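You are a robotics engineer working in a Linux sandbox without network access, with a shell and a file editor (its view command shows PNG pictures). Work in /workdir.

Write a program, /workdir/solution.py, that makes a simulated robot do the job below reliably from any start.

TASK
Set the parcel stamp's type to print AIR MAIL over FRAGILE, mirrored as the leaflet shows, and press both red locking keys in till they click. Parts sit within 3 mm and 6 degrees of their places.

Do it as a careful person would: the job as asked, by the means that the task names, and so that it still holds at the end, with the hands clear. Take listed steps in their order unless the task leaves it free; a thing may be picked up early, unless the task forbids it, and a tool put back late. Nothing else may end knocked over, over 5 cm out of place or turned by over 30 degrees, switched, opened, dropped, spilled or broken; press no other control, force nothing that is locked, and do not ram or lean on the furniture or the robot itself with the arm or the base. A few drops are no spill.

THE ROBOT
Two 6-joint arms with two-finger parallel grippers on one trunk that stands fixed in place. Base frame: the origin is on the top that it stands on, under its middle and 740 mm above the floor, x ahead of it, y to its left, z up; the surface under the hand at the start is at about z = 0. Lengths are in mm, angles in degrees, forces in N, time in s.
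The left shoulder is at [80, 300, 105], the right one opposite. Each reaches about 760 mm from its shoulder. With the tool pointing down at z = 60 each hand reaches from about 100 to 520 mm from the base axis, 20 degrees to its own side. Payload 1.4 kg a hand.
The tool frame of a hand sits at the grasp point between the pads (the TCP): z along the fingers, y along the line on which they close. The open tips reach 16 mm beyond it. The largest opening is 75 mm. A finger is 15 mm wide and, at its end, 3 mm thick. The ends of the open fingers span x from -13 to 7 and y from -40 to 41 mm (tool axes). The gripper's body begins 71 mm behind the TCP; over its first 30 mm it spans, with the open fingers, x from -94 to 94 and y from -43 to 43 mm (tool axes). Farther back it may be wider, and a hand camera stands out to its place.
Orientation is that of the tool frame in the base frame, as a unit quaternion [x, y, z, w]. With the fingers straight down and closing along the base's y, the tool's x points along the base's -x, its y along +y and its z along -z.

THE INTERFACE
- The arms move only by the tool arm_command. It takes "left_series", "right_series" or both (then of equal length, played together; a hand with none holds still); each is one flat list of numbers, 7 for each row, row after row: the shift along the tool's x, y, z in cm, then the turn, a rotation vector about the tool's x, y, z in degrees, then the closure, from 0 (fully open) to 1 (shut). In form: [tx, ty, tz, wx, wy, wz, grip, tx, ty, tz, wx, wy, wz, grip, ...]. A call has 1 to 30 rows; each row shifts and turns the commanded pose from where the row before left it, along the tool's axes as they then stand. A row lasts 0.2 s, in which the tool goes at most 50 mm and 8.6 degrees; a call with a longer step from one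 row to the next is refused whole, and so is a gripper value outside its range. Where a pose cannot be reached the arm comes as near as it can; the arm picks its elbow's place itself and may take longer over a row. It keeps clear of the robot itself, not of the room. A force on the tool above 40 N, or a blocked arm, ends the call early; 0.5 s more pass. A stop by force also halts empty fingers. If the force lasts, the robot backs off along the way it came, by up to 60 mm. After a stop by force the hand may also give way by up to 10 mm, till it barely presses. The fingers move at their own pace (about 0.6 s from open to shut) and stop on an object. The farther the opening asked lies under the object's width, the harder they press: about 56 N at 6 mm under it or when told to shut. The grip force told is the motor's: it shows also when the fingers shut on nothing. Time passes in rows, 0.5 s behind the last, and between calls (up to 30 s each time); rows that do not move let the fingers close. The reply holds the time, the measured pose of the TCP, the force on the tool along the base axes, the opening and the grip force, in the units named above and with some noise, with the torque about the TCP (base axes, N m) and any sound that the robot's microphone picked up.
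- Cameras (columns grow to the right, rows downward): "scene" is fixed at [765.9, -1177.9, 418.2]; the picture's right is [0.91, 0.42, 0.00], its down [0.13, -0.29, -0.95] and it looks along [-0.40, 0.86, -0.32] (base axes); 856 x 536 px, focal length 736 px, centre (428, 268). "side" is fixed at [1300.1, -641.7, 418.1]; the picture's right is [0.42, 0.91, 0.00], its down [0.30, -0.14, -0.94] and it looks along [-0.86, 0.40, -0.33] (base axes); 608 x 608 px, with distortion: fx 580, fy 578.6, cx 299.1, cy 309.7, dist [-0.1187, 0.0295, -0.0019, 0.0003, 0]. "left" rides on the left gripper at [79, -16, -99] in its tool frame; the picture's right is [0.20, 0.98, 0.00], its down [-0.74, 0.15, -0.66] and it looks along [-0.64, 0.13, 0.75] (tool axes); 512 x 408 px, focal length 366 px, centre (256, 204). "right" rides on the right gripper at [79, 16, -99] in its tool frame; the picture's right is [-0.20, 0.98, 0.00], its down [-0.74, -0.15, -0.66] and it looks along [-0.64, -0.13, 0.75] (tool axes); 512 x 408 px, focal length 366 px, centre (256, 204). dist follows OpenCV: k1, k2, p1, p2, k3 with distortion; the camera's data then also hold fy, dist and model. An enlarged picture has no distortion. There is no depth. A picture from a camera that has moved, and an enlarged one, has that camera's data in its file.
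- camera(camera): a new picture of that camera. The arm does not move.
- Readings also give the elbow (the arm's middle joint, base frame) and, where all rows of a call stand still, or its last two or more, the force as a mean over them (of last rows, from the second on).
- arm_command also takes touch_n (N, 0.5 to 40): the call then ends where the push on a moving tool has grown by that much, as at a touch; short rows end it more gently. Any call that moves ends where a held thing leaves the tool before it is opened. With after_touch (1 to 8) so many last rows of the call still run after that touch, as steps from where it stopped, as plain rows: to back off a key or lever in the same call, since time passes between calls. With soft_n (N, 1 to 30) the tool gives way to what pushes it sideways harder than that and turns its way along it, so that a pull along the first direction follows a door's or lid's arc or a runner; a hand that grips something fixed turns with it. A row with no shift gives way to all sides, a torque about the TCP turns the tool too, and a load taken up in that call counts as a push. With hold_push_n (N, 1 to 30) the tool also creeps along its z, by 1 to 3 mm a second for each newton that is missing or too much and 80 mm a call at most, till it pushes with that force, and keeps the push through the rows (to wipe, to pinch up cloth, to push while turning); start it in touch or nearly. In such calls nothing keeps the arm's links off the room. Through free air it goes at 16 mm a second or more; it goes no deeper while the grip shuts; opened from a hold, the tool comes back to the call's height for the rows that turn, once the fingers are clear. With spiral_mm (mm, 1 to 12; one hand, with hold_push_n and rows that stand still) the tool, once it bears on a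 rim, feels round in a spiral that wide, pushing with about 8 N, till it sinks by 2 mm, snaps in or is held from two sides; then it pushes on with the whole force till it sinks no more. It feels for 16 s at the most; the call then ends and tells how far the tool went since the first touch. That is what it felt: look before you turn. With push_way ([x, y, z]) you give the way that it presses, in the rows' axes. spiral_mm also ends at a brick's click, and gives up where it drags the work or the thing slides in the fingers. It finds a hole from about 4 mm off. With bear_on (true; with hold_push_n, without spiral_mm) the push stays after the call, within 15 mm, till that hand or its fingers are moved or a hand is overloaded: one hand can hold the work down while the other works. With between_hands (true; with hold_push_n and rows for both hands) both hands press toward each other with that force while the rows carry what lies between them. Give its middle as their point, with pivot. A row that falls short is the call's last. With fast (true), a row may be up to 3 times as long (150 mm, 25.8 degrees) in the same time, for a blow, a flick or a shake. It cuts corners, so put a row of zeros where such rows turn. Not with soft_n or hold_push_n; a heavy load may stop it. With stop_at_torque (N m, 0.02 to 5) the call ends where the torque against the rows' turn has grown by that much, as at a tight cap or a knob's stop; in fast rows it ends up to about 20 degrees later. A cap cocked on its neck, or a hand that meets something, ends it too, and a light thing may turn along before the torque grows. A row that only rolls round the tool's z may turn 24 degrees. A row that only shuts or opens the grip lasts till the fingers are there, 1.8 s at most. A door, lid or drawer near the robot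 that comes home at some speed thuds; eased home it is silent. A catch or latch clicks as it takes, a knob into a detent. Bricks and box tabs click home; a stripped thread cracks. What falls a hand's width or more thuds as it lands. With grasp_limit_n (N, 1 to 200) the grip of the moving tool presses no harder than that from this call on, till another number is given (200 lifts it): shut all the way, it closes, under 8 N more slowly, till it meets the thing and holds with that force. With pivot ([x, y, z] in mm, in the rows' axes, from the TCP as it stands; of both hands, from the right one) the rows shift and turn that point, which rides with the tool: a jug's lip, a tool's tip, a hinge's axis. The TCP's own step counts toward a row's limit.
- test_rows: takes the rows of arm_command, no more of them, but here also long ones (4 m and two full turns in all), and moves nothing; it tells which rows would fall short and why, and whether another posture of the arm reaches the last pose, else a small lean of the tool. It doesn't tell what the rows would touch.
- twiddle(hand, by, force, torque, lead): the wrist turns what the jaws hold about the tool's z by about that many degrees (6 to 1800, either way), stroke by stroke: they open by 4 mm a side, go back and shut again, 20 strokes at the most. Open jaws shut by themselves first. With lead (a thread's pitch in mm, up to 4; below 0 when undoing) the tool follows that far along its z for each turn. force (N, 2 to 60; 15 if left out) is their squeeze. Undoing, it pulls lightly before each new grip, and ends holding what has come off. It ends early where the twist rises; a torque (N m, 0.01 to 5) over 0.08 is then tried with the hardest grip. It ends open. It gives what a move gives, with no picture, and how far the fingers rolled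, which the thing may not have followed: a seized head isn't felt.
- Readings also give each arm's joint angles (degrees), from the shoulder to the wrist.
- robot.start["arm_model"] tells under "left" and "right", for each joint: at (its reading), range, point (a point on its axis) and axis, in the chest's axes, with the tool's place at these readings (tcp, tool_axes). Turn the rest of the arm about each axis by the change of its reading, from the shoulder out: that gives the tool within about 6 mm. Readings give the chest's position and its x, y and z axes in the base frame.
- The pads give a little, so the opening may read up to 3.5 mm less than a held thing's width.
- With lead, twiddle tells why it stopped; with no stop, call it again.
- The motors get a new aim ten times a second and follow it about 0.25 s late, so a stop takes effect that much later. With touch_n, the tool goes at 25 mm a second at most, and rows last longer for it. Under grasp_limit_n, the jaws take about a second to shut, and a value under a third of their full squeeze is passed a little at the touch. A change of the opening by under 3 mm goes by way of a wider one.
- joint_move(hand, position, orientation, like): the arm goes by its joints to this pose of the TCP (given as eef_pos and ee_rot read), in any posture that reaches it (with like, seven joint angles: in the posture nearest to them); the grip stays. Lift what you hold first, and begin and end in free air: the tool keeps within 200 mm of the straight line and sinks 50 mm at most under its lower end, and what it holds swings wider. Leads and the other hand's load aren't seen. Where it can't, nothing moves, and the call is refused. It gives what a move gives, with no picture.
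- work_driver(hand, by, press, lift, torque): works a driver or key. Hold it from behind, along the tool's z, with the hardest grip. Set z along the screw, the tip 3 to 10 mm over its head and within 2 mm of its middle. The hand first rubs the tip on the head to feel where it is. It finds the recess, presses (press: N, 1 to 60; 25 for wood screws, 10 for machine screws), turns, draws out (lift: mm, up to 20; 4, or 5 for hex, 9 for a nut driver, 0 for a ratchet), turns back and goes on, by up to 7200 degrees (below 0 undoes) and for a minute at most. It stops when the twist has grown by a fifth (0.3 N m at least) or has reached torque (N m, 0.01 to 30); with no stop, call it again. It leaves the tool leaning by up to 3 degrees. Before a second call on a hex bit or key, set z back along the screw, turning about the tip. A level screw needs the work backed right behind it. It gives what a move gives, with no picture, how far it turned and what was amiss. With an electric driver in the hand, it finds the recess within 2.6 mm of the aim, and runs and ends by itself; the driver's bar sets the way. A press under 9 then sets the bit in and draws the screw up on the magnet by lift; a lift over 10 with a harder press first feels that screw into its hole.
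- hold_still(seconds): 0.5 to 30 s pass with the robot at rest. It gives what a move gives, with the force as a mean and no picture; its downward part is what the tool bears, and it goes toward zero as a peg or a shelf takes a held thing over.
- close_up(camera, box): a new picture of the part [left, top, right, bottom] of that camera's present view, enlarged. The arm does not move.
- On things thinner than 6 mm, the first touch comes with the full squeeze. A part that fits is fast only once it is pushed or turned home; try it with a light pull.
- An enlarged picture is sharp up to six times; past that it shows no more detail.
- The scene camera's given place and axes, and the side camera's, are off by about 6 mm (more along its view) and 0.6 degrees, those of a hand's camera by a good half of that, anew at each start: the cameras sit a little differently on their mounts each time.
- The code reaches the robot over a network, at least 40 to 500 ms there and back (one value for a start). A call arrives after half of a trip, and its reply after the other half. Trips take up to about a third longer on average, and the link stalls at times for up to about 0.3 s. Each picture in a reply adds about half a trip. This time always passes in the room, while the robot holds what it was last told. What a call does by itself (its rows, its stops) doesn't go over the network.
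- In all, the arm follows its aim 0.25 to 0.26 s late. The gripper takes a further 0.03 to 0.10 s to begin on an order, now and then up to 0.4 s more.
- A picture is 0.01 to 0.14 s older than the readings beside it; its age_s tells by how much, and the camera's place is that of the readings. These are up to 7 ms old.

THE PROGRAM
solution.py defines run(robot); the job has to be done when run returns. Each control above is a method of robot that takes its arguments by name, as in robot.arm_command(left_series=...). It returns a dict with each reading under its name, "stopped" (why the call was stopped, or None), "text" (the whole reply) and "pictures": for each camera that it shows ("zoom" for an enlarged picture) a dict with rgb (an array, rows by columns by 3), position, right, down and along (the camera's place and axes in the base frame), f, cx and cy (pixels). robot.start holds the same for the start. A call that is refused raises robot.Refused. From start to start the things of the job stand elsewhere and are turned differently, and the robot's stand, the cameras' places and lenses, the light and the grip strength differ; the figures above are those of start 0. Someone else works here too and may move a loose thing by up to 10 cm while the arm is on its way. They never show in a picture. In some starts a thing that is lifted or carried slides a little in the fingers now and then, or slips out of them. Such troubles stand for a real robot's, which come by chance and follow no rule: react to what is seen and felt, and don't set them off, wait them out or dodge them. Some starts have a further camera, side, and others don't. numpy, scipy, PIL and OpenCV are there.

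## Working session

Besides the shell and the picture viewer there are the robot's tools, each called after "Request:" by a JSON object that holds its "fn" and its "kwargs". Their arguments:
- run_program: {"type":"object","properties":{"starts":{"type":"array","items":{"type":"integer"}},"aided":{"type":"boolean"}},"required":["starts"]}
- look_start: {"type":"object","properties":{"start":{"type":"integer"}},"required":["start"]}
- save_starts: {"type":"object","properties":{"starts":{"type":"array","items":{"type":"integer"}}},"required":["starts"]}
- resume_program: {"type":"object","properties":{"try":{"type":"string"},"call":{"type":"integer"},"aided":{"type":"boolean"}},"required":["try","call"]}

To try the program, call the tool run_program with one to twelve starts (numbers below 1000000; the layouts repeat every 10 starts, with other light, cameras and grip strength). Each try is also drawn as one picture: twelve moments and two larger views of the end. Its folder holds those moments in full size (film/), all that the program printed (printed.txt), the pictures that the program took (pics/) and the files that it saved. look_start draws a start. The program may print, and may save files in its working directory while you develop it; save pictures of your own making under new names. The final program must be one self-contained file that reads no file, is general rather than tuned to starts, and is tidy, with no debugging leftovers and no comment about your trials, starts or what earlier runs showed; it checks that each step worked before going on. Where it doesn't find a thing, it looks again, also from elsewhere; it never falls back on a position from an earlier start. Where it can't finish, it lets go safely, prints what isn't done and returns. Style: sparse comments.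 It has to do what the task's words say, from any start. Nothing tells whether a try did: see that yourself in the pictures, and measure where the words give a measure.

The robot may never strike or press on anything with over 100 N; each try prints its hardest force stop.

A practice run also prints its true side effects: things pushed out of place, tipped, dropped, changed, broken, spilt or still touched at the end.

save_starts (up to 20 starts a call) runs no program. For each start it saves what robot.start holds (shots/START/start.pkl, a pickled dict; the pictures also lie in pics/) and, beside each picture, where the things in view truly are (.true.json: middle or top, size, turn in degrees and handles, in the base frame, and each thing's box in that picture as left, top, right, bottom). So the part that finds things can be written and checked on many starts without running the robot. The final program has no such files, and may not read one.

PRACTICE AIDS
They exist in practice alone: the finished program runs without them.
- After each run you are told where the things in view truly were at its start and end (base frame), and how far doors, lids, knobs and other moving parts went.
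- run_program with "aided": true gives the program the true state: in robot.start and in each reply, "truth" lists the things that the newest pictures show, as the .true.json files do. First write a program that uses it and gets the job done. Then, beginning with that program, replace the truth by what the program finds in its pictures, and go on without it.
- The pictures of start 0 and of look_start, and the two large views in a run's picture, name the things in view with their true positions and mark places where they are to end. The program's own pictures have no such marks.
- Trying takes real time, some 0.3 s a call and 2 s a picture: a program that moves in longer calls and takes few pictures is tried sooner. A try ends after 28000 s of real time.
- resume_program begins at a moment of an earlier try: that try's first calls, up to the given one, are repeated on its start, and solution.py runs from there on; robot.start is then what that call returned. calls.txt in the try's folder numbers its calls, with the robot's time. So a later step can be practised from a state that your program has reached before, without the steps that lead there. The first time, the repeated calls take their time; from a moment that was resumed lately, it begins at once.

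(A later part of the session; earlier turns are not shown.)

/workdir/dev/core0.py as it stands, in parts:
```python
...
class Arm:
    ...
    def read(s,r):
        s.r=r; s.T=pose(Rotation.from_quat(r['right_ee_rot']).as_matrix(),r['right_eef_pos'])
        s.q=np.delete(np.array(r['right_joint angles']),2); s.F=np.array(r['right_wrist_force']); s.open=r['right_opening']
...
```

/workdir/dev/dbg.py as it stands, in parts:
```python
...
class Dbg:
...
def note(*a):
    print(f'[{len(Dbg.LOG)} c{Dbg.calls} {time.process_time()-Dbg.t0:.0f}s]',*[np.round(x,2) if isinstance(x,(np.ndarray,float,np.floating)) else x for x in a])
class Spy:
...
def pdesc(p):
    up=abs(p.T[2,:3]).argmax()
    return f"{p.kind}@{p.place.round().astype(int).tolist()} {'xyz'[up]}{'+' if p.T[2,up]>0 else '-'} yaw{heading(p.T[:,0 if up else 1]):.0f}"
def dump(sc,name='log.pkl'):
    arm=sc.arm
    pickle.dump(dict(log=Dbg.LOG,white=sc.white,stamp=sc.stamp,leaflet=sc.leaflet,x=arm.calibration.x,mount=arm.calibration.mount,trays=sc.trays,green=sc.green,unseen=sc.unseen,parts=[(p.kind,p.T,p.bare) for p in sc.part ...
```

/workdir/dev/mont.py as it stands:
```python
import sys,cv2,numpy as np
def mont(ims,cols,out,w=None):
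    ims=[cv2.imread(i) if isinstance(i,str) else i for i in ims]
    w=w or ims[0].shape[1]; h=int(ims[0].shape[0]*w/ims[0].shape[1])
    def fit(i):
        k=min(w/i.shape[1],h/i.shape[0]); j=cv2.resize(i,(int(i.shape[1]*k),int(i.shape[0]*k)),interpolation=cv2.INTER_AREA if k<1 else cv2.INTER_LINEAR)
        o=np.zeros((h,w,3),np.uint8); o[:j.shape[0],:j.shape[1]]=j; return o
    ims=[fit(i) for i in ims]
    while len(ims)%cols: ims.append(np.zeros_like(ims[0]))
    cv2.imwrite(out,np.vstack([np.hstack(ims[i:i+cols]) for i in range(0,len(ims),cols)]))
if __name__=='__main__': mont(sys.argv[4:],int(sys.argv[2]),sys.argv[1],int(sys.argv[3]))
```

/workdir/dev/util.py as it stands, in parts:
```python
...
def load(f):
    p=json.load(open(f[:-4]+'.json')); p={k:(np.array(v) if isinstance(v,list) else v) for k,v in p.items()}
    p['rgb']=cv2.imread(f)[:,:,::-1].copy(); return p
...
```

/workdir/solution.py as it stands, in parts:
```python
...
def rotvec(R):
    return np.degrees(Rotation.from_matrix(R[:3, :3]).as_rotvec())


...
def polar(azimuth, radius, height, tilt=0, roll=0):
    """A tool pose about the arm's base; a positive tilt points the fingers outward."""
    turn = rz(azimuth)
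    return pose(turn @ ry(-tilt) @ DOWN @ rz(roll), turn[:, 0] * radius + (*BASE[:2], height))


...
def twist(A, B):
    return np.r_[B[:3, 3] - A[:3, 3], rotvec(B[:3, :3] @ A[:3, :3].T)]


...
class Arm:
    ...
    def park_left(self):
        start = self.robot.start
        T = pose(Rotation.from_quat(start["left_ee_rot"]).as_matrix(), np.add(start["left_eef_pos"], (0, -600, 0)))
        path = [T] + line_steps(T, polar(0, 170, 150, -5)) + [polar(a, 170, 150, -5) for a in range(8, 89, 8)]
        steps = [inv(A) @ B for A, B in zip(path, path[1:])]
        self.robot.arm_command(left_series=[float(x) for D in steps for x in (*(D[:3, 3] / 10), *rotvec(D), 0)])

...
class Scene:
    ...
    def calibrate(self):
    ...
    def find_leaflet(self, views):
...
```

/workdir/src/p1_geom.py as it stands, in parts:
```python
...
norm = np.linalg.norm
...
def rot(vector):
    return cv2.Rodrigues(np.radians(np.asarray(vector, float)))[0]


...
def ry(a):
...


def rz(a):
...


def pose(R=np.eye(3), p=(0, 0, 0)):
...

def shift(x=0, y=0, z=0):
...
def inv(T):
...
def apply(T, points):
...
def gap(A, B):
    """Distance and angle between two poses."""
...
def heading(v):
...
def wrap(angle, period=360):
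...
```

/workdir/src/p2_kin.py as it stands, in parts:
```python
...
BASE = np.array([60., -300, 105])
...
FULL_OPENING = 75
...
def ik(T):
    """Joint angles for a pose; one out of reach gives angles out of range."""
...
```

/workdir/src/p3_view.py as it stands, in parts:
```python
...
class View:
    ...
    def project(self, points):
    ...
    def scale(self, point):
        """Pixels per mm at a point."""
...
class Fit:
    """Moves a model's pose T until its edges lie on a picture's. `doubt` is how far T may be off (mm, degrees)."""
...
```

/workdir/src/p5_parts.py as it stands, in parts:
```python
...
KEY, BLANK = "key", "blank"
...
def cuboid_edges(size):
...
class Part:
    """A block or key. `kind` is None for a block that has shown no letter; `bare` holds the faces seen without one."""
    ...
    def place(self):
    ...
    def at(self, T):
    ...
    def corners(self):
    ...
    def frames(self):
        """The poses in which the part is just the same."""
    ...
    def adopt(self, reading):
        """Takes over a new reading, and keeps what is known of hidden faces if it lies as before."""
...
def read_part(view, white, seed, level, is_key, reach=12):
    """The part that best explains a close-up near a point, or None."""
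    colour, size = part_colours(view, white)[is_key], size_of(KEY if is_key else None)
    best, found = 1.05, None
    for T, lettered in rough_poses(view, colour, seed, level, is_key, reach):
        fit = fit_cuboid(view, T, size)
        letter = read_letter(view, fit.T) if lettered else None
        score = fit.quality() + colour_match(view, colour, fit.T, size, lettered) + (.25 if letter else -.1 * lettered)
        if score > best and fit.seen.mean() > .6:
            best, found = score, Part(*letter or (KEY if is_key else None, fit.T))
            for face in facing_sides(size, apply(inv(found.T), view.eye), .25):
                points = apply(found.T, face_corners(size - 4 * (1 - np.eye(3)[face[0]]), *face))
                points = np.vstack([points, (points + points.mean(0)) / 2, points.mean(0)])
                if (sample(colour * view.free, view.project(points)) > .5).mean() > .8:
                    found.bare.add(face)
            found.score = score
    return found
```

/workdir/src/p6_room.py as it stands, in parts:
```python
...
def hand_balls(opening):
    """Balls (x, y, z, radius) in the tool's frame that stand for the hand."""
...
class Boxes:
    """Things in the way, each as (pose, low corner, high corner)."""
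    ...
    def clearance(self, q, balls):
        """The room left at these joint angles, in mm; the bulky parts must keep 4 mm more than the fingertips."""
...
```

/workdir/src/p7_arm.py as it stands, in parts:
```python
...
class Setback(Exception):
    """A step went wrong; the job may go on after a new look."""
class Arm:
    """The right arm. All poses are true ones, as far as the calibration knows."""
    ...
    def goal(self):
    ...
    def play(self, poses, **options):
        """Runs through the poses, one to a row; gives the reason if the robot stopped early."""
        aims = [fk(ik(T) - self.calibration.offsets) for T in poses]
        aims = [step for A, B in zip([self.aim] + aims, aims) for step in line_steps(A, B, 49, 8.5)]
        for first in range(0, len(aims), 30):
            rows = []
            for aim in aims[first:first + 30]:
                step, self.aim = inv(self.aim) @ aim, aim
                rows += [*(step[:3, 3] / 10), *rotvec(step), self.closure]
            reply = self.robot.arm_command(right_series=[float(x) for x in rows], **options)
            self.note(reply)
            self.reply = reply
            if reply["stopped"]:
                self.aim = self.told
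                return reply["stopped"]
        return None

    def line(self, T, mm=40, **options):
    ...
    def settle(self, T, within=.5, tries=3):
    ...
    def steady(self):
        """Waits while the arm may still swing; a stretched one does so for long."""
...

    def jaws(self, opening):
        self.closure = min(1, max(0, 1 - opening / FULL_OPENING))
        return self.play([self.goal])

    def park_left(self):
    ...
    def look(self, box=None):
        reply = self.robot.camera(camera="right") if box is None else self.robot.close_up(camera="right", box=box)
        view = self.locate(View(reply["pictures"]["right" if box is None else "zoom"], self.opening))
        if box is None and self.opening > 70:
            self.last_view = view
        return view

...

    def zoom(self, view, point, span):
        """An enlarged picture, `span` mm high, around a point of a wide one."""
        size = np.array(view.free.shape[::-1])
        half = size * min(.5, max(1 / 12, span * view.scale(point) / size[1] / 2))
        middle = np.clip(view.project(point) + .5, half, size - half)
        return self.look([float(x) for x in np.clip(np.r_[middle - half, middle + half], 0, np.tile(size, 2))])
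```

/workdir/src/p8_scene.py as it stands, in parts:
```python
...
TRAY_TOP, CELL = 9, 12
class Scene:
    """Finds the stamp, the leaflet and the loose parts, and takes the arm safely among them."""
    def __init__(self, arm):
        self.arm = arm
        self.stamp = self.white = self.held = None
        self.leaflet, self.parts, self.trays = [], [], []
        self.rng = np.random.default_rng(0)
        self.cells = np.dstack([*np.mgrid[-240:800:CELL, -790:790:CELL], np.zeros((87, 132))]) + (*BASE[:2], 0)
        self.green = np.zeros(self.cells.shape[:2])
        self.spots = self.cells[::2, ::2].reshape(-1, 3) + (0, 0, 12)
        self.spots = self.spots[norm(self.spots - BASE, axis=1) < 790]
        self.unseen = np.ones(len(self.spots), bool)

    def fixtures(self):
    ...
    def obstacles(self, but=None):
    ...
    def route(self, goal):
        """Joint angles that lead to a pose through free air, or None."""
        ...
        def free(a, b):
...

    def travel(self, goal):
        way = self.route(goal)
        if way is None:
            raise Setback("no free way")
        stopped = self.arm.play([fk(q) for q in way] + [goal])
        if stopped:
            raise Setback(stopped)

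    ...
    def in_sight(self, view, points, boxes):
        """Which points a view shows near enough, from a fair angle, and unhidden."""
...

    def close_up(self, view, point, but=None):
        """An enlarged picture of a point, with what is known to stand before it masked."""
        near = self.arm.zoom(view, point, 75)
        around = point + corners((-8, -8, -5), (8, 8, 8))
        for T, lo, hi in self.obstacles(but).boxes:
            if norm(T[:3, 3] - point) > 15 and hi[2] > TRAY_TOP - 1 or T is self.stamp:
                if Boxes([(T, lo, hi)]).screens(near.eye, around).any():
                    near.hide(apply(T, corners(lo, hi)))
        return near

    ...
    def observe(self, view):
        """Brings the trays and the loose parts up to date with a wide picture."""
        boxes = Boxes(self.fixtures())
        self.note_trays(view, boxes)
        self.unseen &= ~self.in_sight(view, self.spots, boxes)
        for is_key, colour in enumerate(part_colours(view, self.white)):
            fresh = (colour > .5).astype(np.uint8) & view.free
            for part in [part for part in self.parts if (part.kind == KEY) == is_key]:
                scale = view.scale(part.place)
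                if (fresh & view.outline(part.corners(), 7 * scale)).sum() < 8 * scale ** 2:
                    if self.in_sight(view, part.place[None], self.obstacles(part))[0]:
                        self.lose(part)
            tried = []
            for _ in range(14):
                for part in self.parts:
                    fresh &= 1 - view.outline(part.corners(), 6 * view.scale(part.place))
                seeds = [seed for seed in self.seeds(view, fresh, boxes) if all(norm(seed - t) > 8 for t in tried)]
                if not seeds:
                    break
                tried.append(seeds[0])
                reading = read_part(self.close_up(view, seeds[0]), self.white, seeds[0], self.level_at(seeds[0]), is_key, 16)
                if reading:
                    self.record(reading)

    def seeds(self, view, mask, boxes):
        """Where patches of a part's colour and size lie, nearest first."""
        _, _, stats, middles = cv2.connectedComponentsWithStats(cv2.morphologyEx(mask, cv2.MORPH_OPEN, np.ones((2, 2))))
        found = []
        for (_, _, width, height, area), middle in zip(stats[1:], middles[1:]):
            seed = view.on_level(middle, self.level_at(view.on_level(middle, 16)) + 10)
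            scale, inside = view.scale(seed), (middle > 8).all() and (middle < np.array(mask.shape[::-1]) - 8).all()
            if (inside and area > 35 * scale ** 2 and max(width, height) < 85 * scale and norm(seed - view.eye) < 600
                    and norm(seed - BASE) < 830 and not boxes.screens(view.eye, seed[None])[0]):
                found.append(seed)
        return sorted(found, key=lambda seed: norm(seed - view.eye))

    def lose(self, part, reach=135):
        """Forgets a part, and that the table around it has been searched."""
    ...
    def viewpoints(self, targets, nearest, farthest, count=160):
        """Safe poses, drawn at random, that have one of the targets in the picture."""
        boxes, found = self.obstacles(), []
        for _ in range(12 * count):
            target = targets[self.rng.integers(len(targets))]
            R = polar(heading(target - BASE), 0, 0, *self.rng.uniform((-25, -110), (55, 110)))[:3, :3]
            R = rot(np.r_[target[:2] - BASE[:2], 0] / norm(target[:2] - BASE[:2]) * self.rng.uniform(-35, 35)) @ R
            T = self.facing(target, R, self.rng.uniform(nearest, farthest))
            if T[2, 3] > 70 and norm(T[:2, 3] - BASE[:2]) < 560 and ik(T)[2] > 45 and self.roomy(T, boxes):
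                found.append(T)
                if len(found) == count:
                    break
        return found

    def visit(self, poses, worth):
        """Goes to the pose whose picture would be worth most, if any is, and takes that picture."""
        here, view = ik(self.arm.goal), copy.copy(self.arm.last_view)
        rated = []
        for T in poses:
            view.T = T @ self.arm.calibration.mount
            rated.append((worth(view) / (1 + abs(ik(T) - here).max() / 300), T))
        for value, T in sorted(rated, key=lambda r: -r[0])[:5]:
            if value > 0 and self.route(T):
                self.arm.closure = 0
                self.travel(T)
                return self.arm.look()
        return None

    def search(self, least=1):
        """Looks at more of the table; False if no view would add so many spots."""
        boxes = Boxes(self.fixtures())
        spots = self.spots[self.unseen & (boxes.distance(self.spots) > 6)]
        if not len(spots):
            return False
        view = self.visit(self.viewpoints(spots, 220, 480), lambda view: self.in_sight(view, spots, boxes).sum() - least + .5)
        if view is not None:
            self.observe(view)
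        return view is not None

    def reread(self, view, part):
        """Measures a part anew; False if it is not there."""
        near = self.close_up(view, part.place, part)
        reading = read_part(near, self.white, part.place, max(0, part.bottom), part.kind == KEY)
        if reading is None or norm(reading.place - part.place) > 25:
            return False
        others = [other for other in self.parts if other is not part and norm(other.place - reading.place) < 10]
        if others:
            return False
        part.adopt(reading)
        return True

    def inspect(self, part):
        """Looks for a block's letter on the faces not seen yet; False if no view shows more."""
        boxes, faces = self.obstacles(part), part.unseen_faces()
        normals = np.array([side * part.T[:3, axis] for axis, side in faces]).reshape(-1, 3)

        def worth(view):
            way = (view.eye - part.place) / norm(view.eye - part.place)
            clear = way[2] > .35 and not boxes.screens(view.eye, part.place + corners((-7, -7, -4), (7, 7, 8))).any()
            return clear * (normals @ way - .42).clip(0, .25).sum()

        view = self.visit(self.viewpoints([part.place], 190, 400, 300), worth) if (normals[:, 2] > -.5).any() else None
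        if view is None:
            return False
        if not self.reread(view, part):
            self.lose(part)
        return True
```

Request:
{"fn": "run_program", "kwargs": {"starts": [5]}}

```text
start 5: the program ran to its end; ended at 531 s after 180 calls; force stops 0; side effects: none; picture: runs/014_start5/film.png
truly, at the start (base frame, mm): letter a type block middle [346.0, -35.0, 12.0], turned 9.0 degrees; letter a type block middle [461.0, -182.0, 12.0], turned 28.0 degrees; letter a type block middle [254.0, -335.0, 12.0], turned -66.0 degrees; letter i type block middle [359.0, 42.0, 12.0], turned -74.0 degrees; letter i type block middle [272.0, 27.0, 12.0], turned -41.0 degrees; letter i type block middle [255.0, -253.0, 12.0], turned -10.0 degrees; letter r type block middle [497.0, -236.0, 12.0], turned 163.0 degrees; letter r type block middle [400.0, -464.0, 12.0], turned -103.0 degrees; blank type block middle [747.0, -307.0, 11.0], turned -46.0 degrees; letter m type block middle [505.0, -464.0, 8.0], turned -137.0 degrees; letter l type block middle [651.0, -584.0, 8.0], turned 102.0 degrees; letter l type block middle [611.0, -241.0, 12.0], turned 113.0 degrees; letter f type block middle [204.0, 94.0, 12.0], turned -129.0 degrees; letter g type block middle [224.0, -156.0, 10.0], turned -127.0 degrees; letter e type block middle [369.0, -81.0, 12.0], turned -82.0 degrees; locking key middle [535.0, -539.0, 10.0], turned -15.0 degrees
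truly, at the end (base frame, mm): letter a type block middle [346.0, -35.0, 12.0], turned 9.0 degrees; letter a type block middle [461.0, -182.0, 12.0], turned 28.0 degrees; letter a type block middle [254.0, -335.0, 12.0], turned -66.0 degrees; letter i type block middle [359.0, 42.0, 12.0], turned -74.0 degrees; letter i type block middle [272.0, 27.0, 12.0], turned -41.0 degrees; letter i type block middle [255.0, -253.0, 12.0], turned -10.0 degrees; letter r type block middle [497.0, -236.0, 12.0], turned 163.0 degrees; letter r type block middle [400.0, -464.0, 12.0], turned -103.0 degrees; blank type block middle [747.0, -307.0, 11.0], turned -46.0 degrees; letter m type block middle [505.0, -464.0, 8.0], turned -137.0 degrees; letter l type block middle [651.0, -584.0, 8.0], turned 102.0 degrees; letter l type block middle [611.0, -241.0, 12.0], turned 113.0 degrees; letter f type block middle [204.0, 94.0, 12.0], turned -129.0 degrees; letter g type block middle [224.0, -156.0, 10.0], turned -127.0 degrees; letter e type block middle [369.0, -81.0, 12.0], turned -82.0 degrees; locking key middle [535.0, -539.0, 10.0], turned -15.0 degrees
.37), {(2, -1), (1, 1), (0, -1)})
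[98 c177 186s] inspect None@[649, -584, 11] x- yaw107 True
[98 c177 188s] inspect None@[649, -581, 12] x- yaw106 False
[98 c177 190s] inspect None@[649, -581, 12] x- yaw106 False
[98 c177 191s] inspect None@[744, -304, 13] y+ yaw132 False
[98 c177 192s] inspect None@[744, -304, 13] y+ yaw132 False
[98 c177 194s] inspect None@[744, -304, 13] y+ yaw132 False
[98 c177 196s] inspect None@[744, -304, 13] y+ yaw132 False
[100 c180 200s] read [ 213. -152.   15.] 4.41 ('G@[216, -153, 13] y- yaw-127', np.float64(2.02), {(0, 1), (1, -1)})
[100 c180 200s] inspect None@[213, -152, 15] y+ yaw52 True
[100 c180 213s] inspect None@[-252, 242, 11] z+ yaw115 False
[100 c180 233s] inspect None@[-252, 242, 11] z+ yaw115 False
[100 c180 254s] inspect None@[-252, 242, 11] z+ yaw115 False
[100 c180 278s] inspect None@[-252, 242, 11] z+ yaw115 False
[100 c180 278s] R@[395, -462, 12] z+ yaw-103 {(1, -1)}
[100 c180 278s] M@[496, -463, 12] x+ yaw133 {(0, 1), (1, 1)}
[100 c180 278s] T@[629, -463, 24] z+ yaw-51 {(0, -1), (1, -1)}
[100 c180 278s] Y@[661, -500, 23] z+ yaw-51 {(0, -1), (1, -1)}
[100 c180 278s] None@[649, -581, 12] x- yaw106 {(2, -1), (1, 1), (0, -1)}
[100 c180 278s] P@[704, -465, 22] z+ yaw-51 {(0, -1), (1, -1)}
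[100 c180 278s] key@[530, -537, 11] z+ yaw165 {(0, 1), (2, 1)}
[100 c180 278s] E@[363, -74, 11] z+ yaw-81 {(0, 1), (1, -1)}
[100 c180 278s] A@[339, -29, 13] z+ yaw10 {(0, -1), (1, -1)}
[100 c180 278s] I@[265, 33, 15] z+ yaw139 {(1, 1), (0, -1)}
[100 c180 278s] I@[354, 53, 10] z+ yaw105 {(1, 1), (0, -1)}
[100 c180 278s] F@[197, 97, 19] z+ yaw-128 {(0, 1), (1, 1)}
[100 c180 278s] A@[457, -178, 11] z+ yaw28 {(0, -1), (1, -1)}
[100 c180 278s] L@[611, -235, 8] z+ yaw112 {(1, 1)}
[100 c180 278s] None@[744, -304, 13] y+ yaw132 {(0, 1), (2, -1), (1, 1)}
[100 c180 278s] key@[473, -75, 14] z+ yaw154 {(2, 1)}
[100 c180 278s] G@[216, -153, 13] y- yaw-127 {(0, 1), (1, -1)}
[100 c180 278s] I@[243, -248, 16] z+ yaw171 {(0, 1)}
[100 c180 278s] A@[246, -331, 12] z+ yaw-67 {(0, -1), (1, -1)}
[100 c180 278s] R@[488, -229, 13] z+ yaw163 {(0, 1), (1, -1)}
[100 c180 278s] None@[-252, 242, 11] z+ yaw115 {(2, 1), (0, -1), (1, -1)}
[100 c180 278s] tray [-84. 350.   0.] (np.float64(105.8233642578125), np.float64(37.941123962402344), 8)
[100 c180 278s] tray [143.38 -71.45   0.  ] (np.float64(89.79125213623047), np.float64(80.87786865234375), 8)
[100 c180 278s] tray [ 619.28 -445.93    0.  ] (np.float64(86.9678955078125), np.float64(103.86876678466797), 8)
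```

```bash
cd /workdir; cut -c1-110 runs/014_start5/printed.txt | sed 's/np.float64//g' | head -82
```

```text
[22 c46 23s] cal [-0.2   0.29  1.16 -1.21  0.4   0.08  0.18  0.14  3.2   0.01  4.59] [ 380.09 -247.1    76.  ]
[24 c49 26s] read [ 391. -458.   10.] 0 ('R@[395, -462, 12] z+ yaw-103', (1.89), {(1, -1)})
[25 c50 29s] read [ 505. -458.   10.] 0 ('None@[498, -460, 11] x- yaw-46', (1.53), {(0, -1), (1, -1)
[26 c51 30s] read [ 646. -479.   19.] 9 ('T@[629, -463, 24] z+ yaw-51', (2.05), {(0, -1), (1, -1)})
[27 c52 32s] read [ 664. -500.   19.] 9 ('Y@[661, -500, 23] z+ yaw-51', (2.03), {(0, -1), (1, -1)})
[28 c53 35s] read [ 649. -581.   10.] 0 ('None@[648, -582, 9] x- yaw100', (1.41), {(2, -1), (0, -1)}
[29 c54 36s] read [ 706. -463.   19.] 9 ('P@[704, -465, 22] z+ yaw-51', (2.0), {(0, -1), (1, -1)})
[30 c55 37s] read [ 535. -539.   10.] 0 ('key@[530, -537, 11] z+ yaw165', (1.49), {(0, 1), (2, 1)})
[30 c55 37s] search 2148 7
[31 c57 39s] search 1946 7
[33 c61 42s] read [360. -78.  10.] 0 ('E@[363, -74, 11] z+ yaw-81', (1.9), {(0, 1), (1, -1)})
[34 c62 43s] read [337. -31.  10.] 0 ('A@[339, -29, 13] z+ yaw10', (1.88), {(0, -1), (1, -1)})
[35 c63 45s] read [263.  33.  10.] 0 ('I@[265, 33, 15] z+ yaw139', (1.94), {(1, 1), (0, -1)})
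[36 c64 46s] read [351.  49.  10.] 0 ('I@[354, 53, 10] z+ yaw105', (1.93), {(1, 1), (0, -1)})
[37 c65 47s] read [195. 104.  10.] 0 ('F@[197, 97, 19] z+ yaw-128', (1.93), {(0, 1), (1, 1)})
[37 c65 47s] search 1761 12
[38 c67 49s] search 1634 12
[39 c69 51s] search 1493 12
[41 c72 55s] read [ 454. -182.   10.] 0 ('A@[457, -178, 11] z+ yaw28', (1.91), {(0, -1), (1, -1)})
[42 c73 56s] read [ 602. -239.   10.] 0 ('L@[611, -235, 8] z+ yaw112', (1.87), {(1, 1)})
[43 c74 58s] read [ 747. -302.   10.] 0 ('None@[744, -304, 13] y+ yaw132', (1.72), {(0, 1), (2, -1),
[44 c75 59s] read [473. -67.  10.] 0 ('key@[473, -75, 14] z+ yaw154', (1.4), {(2, 1)})
[44 c75 59s] search 1354 16
[45 c77 61s] search 1238 16
[46 c79 64s] search 1141 16
[47 c81 66s] search 1057 16
[48 c83 68s] search 962 16
[50 c87 73s] read [ -30. -408.   10.] 0 ('None@[-18, -425, 15] z+ yaw29', (1.37), {(2, 1), (1, -1)})
[51 c88 75s] read [ -49. -381.   10.] 0 None
[52 c89 77s] read [  13. -351.   10.] 0 None
[52 c89 77s] search 872 17
[54 c93 82s] read [ 218. -149.   10.] 0 ('None@[213, -152, 15] y+ yaw52', (1.56), {(2, -1), (1, 1), 
[55 c94 84s] read [ 243. -247.   10.] 0 ('I@[243, -248, 16] z+ yaw171', (1.84), {(0, 1)})
[56 c95 86s] read [ 244. -330.   10.] 0 ('A@[246, -331, 12] z+ yaw-67', (1.97), {(0, -1), (1, -1)})
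[56 c95 86s] search 801 20
[57 c97 88s] search 749 20
[58 c99 91s] search 702 20
[59 c101 93s] search 669 20
[60 c103 95s] search 625 20
[61 c106 99s] search 586 20
[63 c110 113s] read [-322.   -6.   10.] 0 None
[63 c110 113s] search 554 20
[64 c112 115s] search 524 20
[65 c115 118s] search 503 20
[66 c117 120s] search 479 20
[68 c120 124s] read [ 488. -229.   10.] 0 ('R@[488, -229, 13] z+ yaw163', (1.93), {(0, 1), (1, -1)})
[68 c120 124s] search 460 21
[70 c124 128s] read [-222.  250.   10.] 0 ('None@[-252, 242, 11] z+ yaw115', (1.08), {(2, 1), (0, -1
[71 c125 130s] read [-211.  251.   10.] 0 None
[71 c125 130s] search 440 22
[72 c127 133s] search 425 22
[73 c129 135s] search 410 22
[74 c132 136s] search 396 22
[75 c134 138s] search 384 22
[76 c136 140s] search 375 22
[77 c138 143s] search 360 22
[78 c140 145s] search 355 22
[79 c142 148s] search 349 22
[80 c144 150s] search 345 22
[81 c146 152s] search 335 22
[82 c148 155s] search 331 22
[83 c150 157s] search 323 22
[84 c153 160s] search 397 21
[85 c155 161s] search 342 21
[86 c157 164s] search 325 21
[87 c160 165s] search 315 21
[88 c162 168s] search 306 21
[90 c165 174s] read [ 498. -460.   11.] 3.19 ('None@[494, -464, 13] x- yaw-48', (1.54), {(0, -1), (1
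[90 c165 174s] inspect None@[498, -460, 11] x- yaw-46 True
[92 c168 177s] read [ 494. -464.   13.] 4.96 ('None@[496, -464, 12] x- yaw-47', (1.61), {(0, -1), (1
[92 c168 177s] inspect None@[494, -464, 13] x- yaw-48 True
[94 c171 180s] read [ 496. -464.   12.] 3.69 ('M@[496, -463, 12] x+ yaw133', (1.93), {(0, 1), (1, 1)
[94 c171 180s] inspect None@[496, -464, 12] x- yaw-47 True
[96 c174 182s] read [ 648. -582.    9.] 0.26 ('None@[649, -584, 11] x- yaw-163', (1.35), {(1, 1), (0
[96 c174 182s] inspect None@[648, -582, 9] x- yaw100 True
[98 c177 186s] read [ 649. -584.   11.] 2.34 ('None@[649, -581, 12] x- yaw106', (1.37), {(2, -1), (1
[98 c177 186s] inspect None@[649, -584, 11] x- yaw107 True
[98 c177 188s] inspect None@[649, -581, 12] x- yaw106 False
[98 c177 190s] inspect None@[649, -581, 12] x- yaw106 False
[98 c177 191s] inspect None@[744, -304, 13] y+ yaw132 False
[98 c177 192s] inspect None@[744, -304, 13] y+ yaw132 False
[98 c177 194s] inspect None@[744, -304, 13] y+ yaw132 False
```

```bash
cd /workdir/dev; python3 - <<'E'
p='/workdir/src/p7_arm.py'; s=open(p).read()
a=s.index('    def zoom(')
s=s[:a]+'''    def imagine(self, T):
        """The frame of the wide picture that the open hand would take at a pose."""
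        view = copy.copy(self.open_view)
        view.T = T @ self.calibration.mount
        return view

    def zoom(self, point, span):
        """An enlarged picture, `span` mm high, around a point."""
        view = self.imagine(self.T)
        size = np.array(view.free.shape[::-1])
        half = size * min(.5, max(1 / 12, span * view.scale(point) / size[1] / 2))
        middle = np.clip(view.project(point) + .5, half, size - half)
        return self.look([float(x) for x in np.clip(np.r_[middle - half, middle + half], 0, np.tile(size, 2))])
'''
s=s.replace('self.last_view = view','self.open_view = view')
s=s.replace('''    def jaws(self, opening):
        self.closure = min(1, max(0, 1 - opening / FULL_OPENING))
        return self.play([self.goal])
''','''    def set_jaws(self, opening):
        """The opening for the rows to come."""
        self.closure = min(1, max(0, 1 - opening / FULL_OPENING))

    def jaws(self, opening):
        self.set_jaws(opening)
        self.play([self.goal] * 2)
''')
s=s.replace('''            self.reply = reply
''','''            self.reply = reply
''')
open(p,'w').write(s)

p='/workdir/src/p8_scene.py'; s=open(p).read()
s=s.replace('''        self.cells = np.dstack([*np.mgrid[-240:800:CELL, -790:790:CELL], np.zeros((87, 132))]) + (*BASE[:2], 0)
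''','''        self.cells = np.moveaxis(np.mgrid[0:860:CELL, -1090:490:CELL, 0:1], 0, -1)[:, :, 0].astype(float)
''')
s=s.replace("and norm(seed - BASE) < 830 and not","and norm(seed - BASE) < 830 and seed[0] > -10 and not")
s=s.replace('''    def close_up(self, view, point, but=None):''','''    def close_up(self, point, but=None):''').replace("self.arm.zoom(view, point, 75)","self.arm.zoom(point, 75)")
s=s.replace("self.close_up(view, seeds[0])","self.close_up(seeds[0])").replace("self.close_up(view, part.place, part)","self.close_up(part.place, part)")
s=s.replace("def reread(self, view, part):","def reread(self, part):")
a=s.index('    def visit('); b=s.index('    def reread(')
s=s[:a]+'''    def visit(self, poses, worth):
        """Goes to the pose whose picture would be worth most; False if none is worth anything."""
        here = ik(self.arm.goal)
        rated = [(worth(self.arm.imagine(T)) / (1 + abs(ik(T) - here).max() / 300), T) for T in poses]
        for value, T in sorted(rated, key=lambda r: -r[0])[:5]:
            if value > 0 and self.route(T):
                self.travel(T, FULL_OPENING)
                return True
        return False

    def search(self, least=0.):
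        """Looks at more of the table, near the stamp first; False if no view would add so many spots."""
        boxes = Boxes(self.fixtures())
        spots = self.spots[self.unseen & (boxes.distance(self.spots) > 6)]
        weights = np.exp(-(norm(spots - self.stamp[:3, 3], axis=1) / 400) ** 2)
        if not len(spots):
            return False
        poses = self.viewpoints(self.rng.choice(spots, 200, p=weights / weights.sum()), 220, 480)
        if not self.visit(poses, lambda view: weights @ self.in_sight(view, spots, boxes) - least):
            return False
        self.observe(self.arm.look())
        return True

'''+s[b:]
s=s.replace('''        view = self.visit(self.viewpoints([part.place], 190, 400, 300), worth) if (normals[:, 2] > -.5).any() else None
        if view is None:
            return False
        if not self.reread(view, part):
''','''        if not (normals[:, 2] > -.5).any() or not self.visit(self.viewpoints([part.place], 190, 400, 300), worth):
            return False
        if not self.reread(part):
''')
s=s.replace("for _ in range(12 * count):","for _ in range(8 * count):")
s=s.replace('''    def travel(self, goal):
        way = self.route(goal)
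        if way is None:
            raise Setback("no free way")
''','''    def travel(self, goal, opening=None):
        way = self.route(goal)
        if way is None:
            raise Setback("no free way")
        if opening is not None:
            self.arm.set_jaws(opening)
''')
s=s.replace('''        if others:
            return False
''','''        if others:
            return False
''')
open(p,'w').write(s)
p='/workdir/src/p5_parts.py'; s=open(p).read()
s=s.replace("best, found = 1.05, None","best, found = 1.15, None")
s+='''

def fit_held(view, part):
    """The pose of a part between the fingers, in the tool's frame, and the quality of that fit."""
    px, best = view.scale(apply(view.hand, part.place)), None
    for x, z, pitch in sorted(itertools.product((0, -4, 4), (0, -4, 4), (0, -14, 14)), key=np.count_nonzero):
        T = view.hand @ pose(ry(pitch) @ part.T[:3, :3], part.place + (x, 0, z))
        fit = Fit(view, T, cuboid_edges(part.size), [max(2, px * mm) for mm in (2, 1.3, .8, .5, .4)], 1,
                  (5, .4, 5, .7, 12, .7), view.hand[:3, :3], max(1, .2 * px))
        if best is None or fit.quality() > best.quality():
            best = fit
        if best.quality() > .75:
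            break
    return inv(view.hand) @ best.T, best.quality()
'''
open(p,'w').write(s)
E
cat > /workdir/src/p91_hand.py <<'E'


# ---------------------------------------------------------------- picking up and putting down

TIP = np.array([1.5, 0, 16])  # the middle of the fingertips' end
UP = np.array([0., 0, 1])
HOVER = 45
FLIPS = ((50, -33), (42, -33), (48, -25), (36, -33))  # pitch on the camera's side, and on the other


def level(v):
    return np.r_[v[:2], 0] / norm(v[:2])


def squared(R):
    """The nearest turn that leaves one axis upright."""
    axis = abs(R[2]).argmax()
    up = R[:, axis] * np.sign(R[2, axis])
    lean = np.cross(up, UP)
    return rot(lean / max(norm(lean), 1e-9) * math.degrees(math.asin(norm(lean)))) @ R


class Grasp:
    """The hand on a resting part. A positive pitch lowers the camera; `release` is the pitch for letting go."""

    def __init__(self, part, closing, pitch, forward=0., rise=0., release=None, final=False):
        self.part, self.pitch, self.final = part, pitch, final
        self.release = pitch if release is None else release
        self.closing = level(closing)
        R = np.column_stack([np.cross(self.closing, -UP), self.closing, -UP])
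        tip = part.place + forward * R[:, 0] + rise * UP
        R = R @ ry(-pitch)
        self.T = pose(R, tip - R @ TIP)
        self.way = (UP - R[:, 2]) / norm(UP - R[:, 2])
        self.width = part.size[abs(self.closing @ part.T[:3, :3]).argmax()]

    def above(self, distance=HOVER):
        return shift(*self.way * distance) @ self.T

    def hold(self):
        """The part's pose in the tool's frame."""
        return inv(self.T) @ self.part.T


def setting_grasps(part):
    """Grasps that leave the part's foot free for the channel, and its side free for its neighbour."""
    for T in part.frames():
        for pitch in (20, 12, 28, 4, 36) if T[2, 2] > .9 else ():
            s, c = math.sin(math.radians(pitch)), math.cos(math.radians(pitch))
            heel = 5.5 * c + 11 * (1 - s) * math.tan(math.radians(43.3 - pitch))
            yield Grasp(part.at(T), T[:3, 1], pitch, max(0, heel - part.size[0] / 2), 10.5 + 5.5 * s - part.size[2] / 2,
                        final=True)


def turning_grasps(part):
    """Grasps from which the part can be tipped so that its face comes nearer to the top."""
    for T in part.frames():
        if T[2, 2] > .5:
            return
    for T in part.frames():
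        faces = [T[:3, 2]] if T[2, 2] > -.5 else [side * T[:3, axis] for axis in (0, 1) for side in (-1, 1)]
        for face, (low, high) in itertools.product(faces, FLIPS):
            yield Grasp(part, np.cross(-UP, face), low, release=high)
            yield Grasp(part, np.cross(UP, face), high, release=low)


def carrying_grasps(part):
    for axis, side in itertools.product(range(3), (-1, 1)):
        if abs(part.T[2, axis]) < .5:
            for pitch in (10, 25, -5, -20, 38, 46, 52, 56):
                for forward, rise in ((0, 1), (4, 3), (-4, 2), (6, 6))[:4 if pitch > 30 else 3]:
                    yield Grasp(part, side * part.T[:3, axis], pitch, forward, rise, min(pitch, max(pitch - 15, 25)))


class Hand:
    """Gets a part into the grip that suits its place, turning it on the table as often as that takes."""

    def __init__(self, scene):
        self.scene, self.arm = scene, scene.arm
        self.table = [(0, 0), BASE[:2], scene.stamp[:2, 3]]
        self.give = []

    def ease(self, poses, boxes, opening):
        """From 0 to 2, by the room and the joints' play left in these poses; 0 if one of them cannot be taken."""
        slack = min(self.arm.slack(T) for T in poses)
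        if slack < 1:
            return 0
        balls = hand_balls(opening)
        room = min(boxes.clearance(ik(T), balls) for T in poses)
        return 0 if room < 1 else min(slack, 15) / 15 + min(room, 5) / 5

    def rate(self, grasp, boxes, slot):
        grasp.ease = 0
        for play in (16, 10, 5):
            ease = self.ease([grasp.T, grasp.above(15), grasp.above()], boxes, grasp.width + play) * (.7 + .3 * play / 16)
            if ease > grasp.ease:
                grasp.ease, grasp.opening = ease, grasp.width + play
            if not ease and self.arm.slack(grasp.T) < 1 or ease > 1.6:
                break
        if grasp.ease and grasp.final:
            T = slot @ inv(grasp.hold())
            grasp.ease = min(grasp.ease, .6 + (self.ease([T, shift(z=35) @ T], boxes, 26) or -.6))
        return grasp.ease

    def useful_grasps(self, part):
        return list(turning_grasps(part)) or (list(setting_grasps(part)) if part.kind else [])

    def plan(self, part, slot):
        """The best grasp, and where to let go unless it is the final one."""
        boxes, here = self.scene.obstacles(part), ik(self.arm.goal)

        def merit(grasp):
            usual = 20 if grasp.final else grasp.release
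            tipped = 0 if grasp.final or abs(grasp.pitch - grasp.release) < 45 else abs(grasp.pitch - grasp.release) / 80
            return grasp.ease + tipped - abs(grasp.pitch - usual) / 80 * grasp.final - abs(ik(grasp.T) - here).max() / 400

        for grasps in (self.useful_grasps(part), carrying_grasps(part)):
            for grasp in sorted((g for g in grasps if self.rate(g, boxes, slot)), key=merit, reverse=True)[:6]:
                grasp.rest = None if grasp.final else self.resting_place(grasp, boxes, slot)
                if grasp.final or grasp.rest is not None:
                    return grasp
        return None

    def free_spots(self, boxes, near):
        """Places of bare table, the handiest first."""
        scene = self.scene
        self.table += [part.place[:2] for part in scene.parts if part.kind]
        hull = cv2.convexHull(np.array(self.table, np.float32))
        self.table = list(hull[:, 0])
        spots = scene.spots[~scene.unseen & (norm(scene.spots - BASE, axis=1) < 540)]
        spots = np.array([spot for spot in spots if cv2.pointPolygonTest(hull, tuple(spot[:2]), True) > 10] + [near])
        room, radius = boxes.distance(spots * (1, 1, 0) + (0, 0, 5)), norm(spots[:, :2] - BASE[:2], axis=1)
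        cost = norm(spots - near, axis=1) / 250 + (70 - room).clip(0) / 25 + (abs(radius - 320) / 120) ** 2
        chosen = []
        for spot in spots[np.argsort(cost)][room[np.argsort(cost)] > 32]:
            if all(norm(spot - other) > 55 for other in chosen):
                chosen.append(spot)
        return chosen[:14]

    def resting_place(self, grasp, boxes, slot):
        """The tool's pose for putting a part down so that the next grasp is an easy one."""
        hold, best = grasp.hold(), (0, None)
        tipped = grasp.T[:3, :3] @ ry(grasp.pitch - grasp.release)
        for spot in self.free_spots(boxes, grasp.part.place):
            for turn in range(0, 360, 15):
                T = self.over_table(pose(rz(turn) @ tipped, spot - rz(turn) @ tipped @ hold[:3, 3]), grasp.part.at(hold))
                ease = self.ease([T, shift(z=HOVER) @ T], boxes, grasp.width + 12)
                if ease <= best[0]:
                    continue
                after = grasp.part.at(pose(squared((T @ hold)[:3, :3]), (T @ hold)[:3, 3]))
                after.T[2, 3] -= after.bottom
                if after.kind is None and after.T[2, 2] > -.5:
                    after.kind = BLANK
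                ease = min(ease, max(self.rate(g, boxes, slot) for g in self.useful_grasps(after)[::2]))
                best = max(best, (ease - abs(wrap(turn)) / 2000, T), key=lambda b: b[0])
            if best[0] > 1.6:
                break
        return best[1]

    @staticmethod
    def over_table(T, held):
        """The pose at which a held part just touches the table."""
        return shift(z=-apply(T @ held.T, corners(-held.size / 2, held.size / 2))[:, 2].min()) @ T

    def follow(self, grasp, part):
        """The same grasp on a part that has been measured anew."""
        frame = min(part.frames(), key=lambda T: gap(T, grasp.part.T)[1])
        if gap(frame, grasp.part.T)[1] > 15 or part.kind != grasp.part.kind:
            raise Setback("the part does not lie as it seemed")
        turn = wrap(heading(frame[:3, :3] @ grasp.part.T[:3, :3].T @ grasp.closing) - heading(grasp.closing))
        move = pose(rz(turn), frame[:3, 3]) @ shift(*-grasp.part.place)
        grasp.T, grasp.part, grasp.closing = move @ grasp.T, part.at(frame), rz(turn) @ grasp.closing

    def approach(self, part, slot):
        """Hovers over a part till the plan for it holds in a close look."""
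        scene, looked = self.scene, False
        for _ in range(5):
            grasp = self.plan(part.at(part.T) if False else part, slot)
            if grasp is None:
                return None
            grasp.part = grasp.part.at(grasp.part.T)
            distance, angle = gap(self.arm.goal, grasp.above())
            if looked and distance < 14 and angle < 12:
                return grasp
            scene.travel(grasp.above(), grasp.opening)
            self.arm.steady()
            if not scene.reread(part):
                scene.lose(part)
                scene.observe(self.arm.look())
                raise Setback("the part is not where it was")
            for other in scene.parts:
                if other is not part and norm(other.place - part.place) < 50:
                    scene.reread(other)
            scene.observe(self.arm.look())
            looked = True
        raise Setback("no grasp holds")

    def take(self, grasp, part):
        arm, scene = self.arm, self.scene
        arm.set_jaws(grasp.opening)
        stopped = arm.line(grasp.above(30), 20) or arm.line(grasp.above(9), 12)
        arm.steady()
        try:
            if stopped or not scene.reread(part):
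                raise Setback(stopped or "the part is not between the fingers")
            self.follow(grasp, part)
        except Setback:
            arm.line(grasp.above())
            raise
        arm.settle(grasp.T, .8)
        hold = inv(arm.T) @ grasp.part.T
        arm.jaws(0)
        across = abs(hold[1, :3]).argmax()
        lean = np.cross(hold[:3, across] * np.sign(hold[1, across]), (0, 1, 0))
        part.T = pose(rot(np.degrees(lean)) @ hold[:3, :3], hold[:3, 3] * (1, 0, 1))
        if not -3.5 < arm.opening - grasp.width < 2.5:
            part.T = grasp.part.T
            arm.jaws(grasp.opening)
            arm.line(grasp.above())
            raise Setback("the fingers missed the part")
        scene.parts.remove(part)
        scene.held = part
        arm.line(grasp.above(), 20)
        self.check_hold()

    def check_hold(self):
        """Measures how the held part sits; a part that has slipped out is searched for again."""
        arm, part = self.arm, self.scene.held
        if arm.opening < 8:
            self.scene.held = None
            self.scene.unseen[:] = True
            raise Setback("the part slipped out")
        view = arm.zoom(apply(arm.T, part.place), 52)
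        T, quality = fit_held(view, part)
        if quality > .45:
            part.T = T
        return quality

    def put_down(self, T):
        arm, scene = self.arm, self.scene
        scene.travel(shift(z=25) @ T)
        self.check_hold()
        part = scene.held
        T = self.over_table(T, part)
        arm.line(shift(z=-1) @ T, 10)
        self.let_go(arm.opening + 12)
        part.T = pose(squared(part.T[:3, :3]), part.place)
        part.T[2, 3] -= part.bottom
        scene.parts.append(part)

    def let_go(self, opening):
        arm, part = self.arm, self.scene.held
        part.T, self.scene.held = arm.T @ part.T, None
        arm.jaws(opening)
        way = UP - arm.goal[:3, 2]
        arm.line(shift(*way / norm(way) * HOVER) @ arm.goal, 20)

    def fetch(self, part, slot):
        """One pick: True if the part is now held as it is to be set."""
        grasp = self.approach(part, slot)
        if grasp is None:
            raise Setback("no grasp")
        self.take(grasp, part)
        if not grasp.final:
            self.put_down(grasp.rest)
        return grasp.final
E
python3 - <<'E'
p='/workdir/src/p91_hand.py'; s=open(p).read()
s=s.replace("self.plan(part.at(part.T) if False else part, slot)","self.plan(part, slot)")
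open(p,'w').write(s)
E
cat > t_plan.py <<'E'
from lib import *
L=pickle.load(open('../runs/014_start5/log.pkl','rb'))
class R: start=pickle.load(open('/workdir/shots/5/start.pkl','rb'))
arm=Arm(R); arm.calibration.adopt(L['x']); sc=Scene(arm); sc.stamp=L['stamp']; sc.leaflet=L['leaflet']; sc.trays=L['trays'][1:]; sc.unseen[:]=False
sc.parts=[Part(k,T) for k,T,b in L['parts'] if T[0,3]>0]
h=Hand(sc); slot=sc.stamp@shift(0,20,2.5)
for p in sc.parts:
    if p.kind in('T','Y','P'): continue
    t0=time.time(); g=h.plan(p,slot)
    print(p.kind,p.place.round(),g and (g.final,g.pitch,g.release,g.opening,round(g.ease,2),ik(g.T).round(),g.rest is not None and (g.rest[:3,3].round(),ik(g.rest).round())),f'{time.time()-t0:.1f}s')
E
OMP_NUM_THREADS=1 python3 t_plan.py | sed 's/np.float64//g;s/array//g'
```

```text
R [ 395. -462.   12.] (True, 20, 20, (36.0), 2.0, ([-23.,  23.,  98.,  56., 110.,  80.]), False) 0.2s
M [ 496. -463.   12.] (False, 50, -33, (36.0), 2.0, ([-34.,  35.,  89.,  41.,  42., -70.]), (([ 261., -380.,   24.]), ([-51.,  14., 127.,  59.,  63.,  51.]))) 1.9s
None [ 649. -581.   12.] None 0.2s
key [ 530. -537.   11.] (True, 28, 28, (36.0), 2.0, ([-28.,  43.,  70.,  41.,  84., -12.]), False) 0.1s
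E [363. -74.  11.] (True, 4, 4, (36.0), (1.27), ([ 33.,  24.,  97.,  60.,  94., 114.]), False) 0.0s
A [339. -29.  13.] (True, 20, 20, (36.0), 2.0, ([ 46.,  21., 102.,  41., 102.,  35.]), False) 0.1s
I [265.  33.  15.] (True, 20, 20, (36.0), 2.0, ([ 56.,  27.,  91.,  59.,  70., -83.]), False) 0.2s
I [354.  53.  10.] (True, 20, 20, (36.0), 2.0, ([ 48.,  39.,  74.,  56.,  73., -55.]), False) 0.1s
F [197.  97.  19.] (False, 10, 10, (36.0), 2.0, ([70., 36., 77., 58., 93., 18.]), (([199.,  96.,  29.]), ([ 69.,  35.,  79.,  66., 100.,  92.]))) 1.3s
A [ 457. -178.   11.] (True, 12, 12, (36.0), 2.0, ([ 17.,  32.,  85.,  51.,  88., -10.]), False) 0.1s
L [ 611. -235.    8.] (False, 25, 25, (32.0), (0.6), ([  6.,  57.,  43.,  56.,  83., -15.]), (([ 335., -393.,   28.]), ([-18.,  -5., 133.,  27.,  92.,   4.]))) 0.6s
None [ 744. -304.   13.] None 0.0s
key [473. -75.  14.] (True, 20, 20, (36.0), 2.0, ([ 31.,  41.,  69.,  59., 107.,  55.]), False) 0.0s
G [ 216. -153.   13.] (False, -5, -5, (37.0), 2.0, ([ 46.,   7., 120.,  58.,  91.,  -7.]), (([ 341., -398.,   28.]), ([-22.,  23., 100.,  62.,  89.,  15.]))) 1.1s
I [ 243. -248.   16.] (True, 28, 28, (36.0), 2.0, ([ 23., -33., 150.,  39., 105.,  29.]), False) 0.1s
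A [ 246. -331.   12.] (True, 20, 20, (36.0), 2.0, ([ -4., -21., 143.,  49., 108.,  61.]), False) 0.0s
R [ 488. -229.   13.] (False, 10, 10, (32.0), 2.0, ([ 11.,  39.,  73.,  64.,  81., -61.]), (([ 339., -395.,   29.]), ([-19.,   9., 116.,  45.,  90.,  -2.]))) 1.2s
```

```bash
cd /workdir/dev; cat >> dbg.py <<'E'
import io,base64,zlib
class _P(pickle.Pickler):
    def persistent_id(s,o):
        if isinstance(o,Spy): return 'robot'
        if isinstance(o,type) and globals().get(o.__name__) is o and o.__module__==Spy.__module__: return o.__name__
        if isinstance(o,np.ndarray) and o.ndim==3 and o.shape[:2]==(408,512): return 'none'
def checkpoint(obj):
    f=io.BytesIO(); _P(f,4).dump((obj,Dbg.calls)); open(f'ck_{Dbg.calls:04d}.z','wb').write(zlib.compress(f.getvalue()))
def restore(robot):
    class U(pickle.Unpickler):
        def persistent_load(s,n): return robot if n=='robot' else None if n=='none' else globals()[n]
    obj,Dbg.calls=U(io.BytesIO(zlib.decompress(base64.b64decode(STATE)))).load(); return obj
STATE=None
def watch(cls,name,fmt=None):
    f=getattr(cls,name)
    def g(s,*a,**k):
        try: r=f(s,*a,**k)
        except Setback as e: note('!',name,e); raise
        note(name,*(fmt(s,r,*a,**k) if fmt else [r])); return r
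    setattr(cls,name,g)
E
cat > build.py <<'E'
import sys,glob,base64
args=sys.argv[1:]; ck=[a for a in args if a.endswith('.z')]
parts=sorted(glob.glob('/workdir/src/p[0-9]*.py'))+['/workdir/dev/'+a for a in args if a not in ck]
s=''.join(open(p).read() for p in parts)
if ck: s+='\nSTATE="%s"\n'%base64.b64encode(open(ck[0],'rb').read()).decode()
compile(s,'solution.py','exec'); open('/workdir/solution.py','w').write(s)
E
cat > e10.py <<'E'
watch(Scene,'reread',lambda s,r,p:(r,pdesc(p),round(p.bottom,1)))
watch(Hand,'plan',lambda s,g,*a:(g and (g.final,g.pitch,g.release,g.opening,round(g.ease,2)),))
watch(Hand,'check_hold',lambda s,q:(q,s.arm.opening,s.scene.held.place,rotvec(s.scene.held.T)))
watch(Arm,'settle',lambda s,r,T,*a:(twist(s.T,T),))
def run(robot):
    robot=Spy(robot); arm=Arm(robot); sc=Scene(arm)
    try:
        arm.park_left(); arm.line(polar(0,300,170,5))
        views=sc.calibrate(); sc.find_leaflet(views); note('cal',arm.calibration.x,sc.stamp[:3,3],heading(sc.stamp[:,0]))
        while sc.search(3): note('search',sc.unseen.sum(),len(sc.parts))
        for p in sc.parts: note(pdesc(p),p.bare)
        h=Hand(sc); checkpoint(h)
        slot=sc.stamp@shift(72.6-8.2-6,20,2.5)
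        p=[p for p in sc.parts if p.kind=='A'][0]
        while not h.fetch(p,slot): pass
        T=shift(z=8+6)@slot@inv(sc.held.T)
        sc.travel(shift(z=20)@T); arm.line(T,10); arm.settle(T); checkpoint(h)
        arm.look(); arm.zoom(apply(sc.stamp,(50,20,0)),80); h.check_hold()
    finally: dump(sc)
E
python3 build.py dbg.py e10.py
```

```text
(no output)
```

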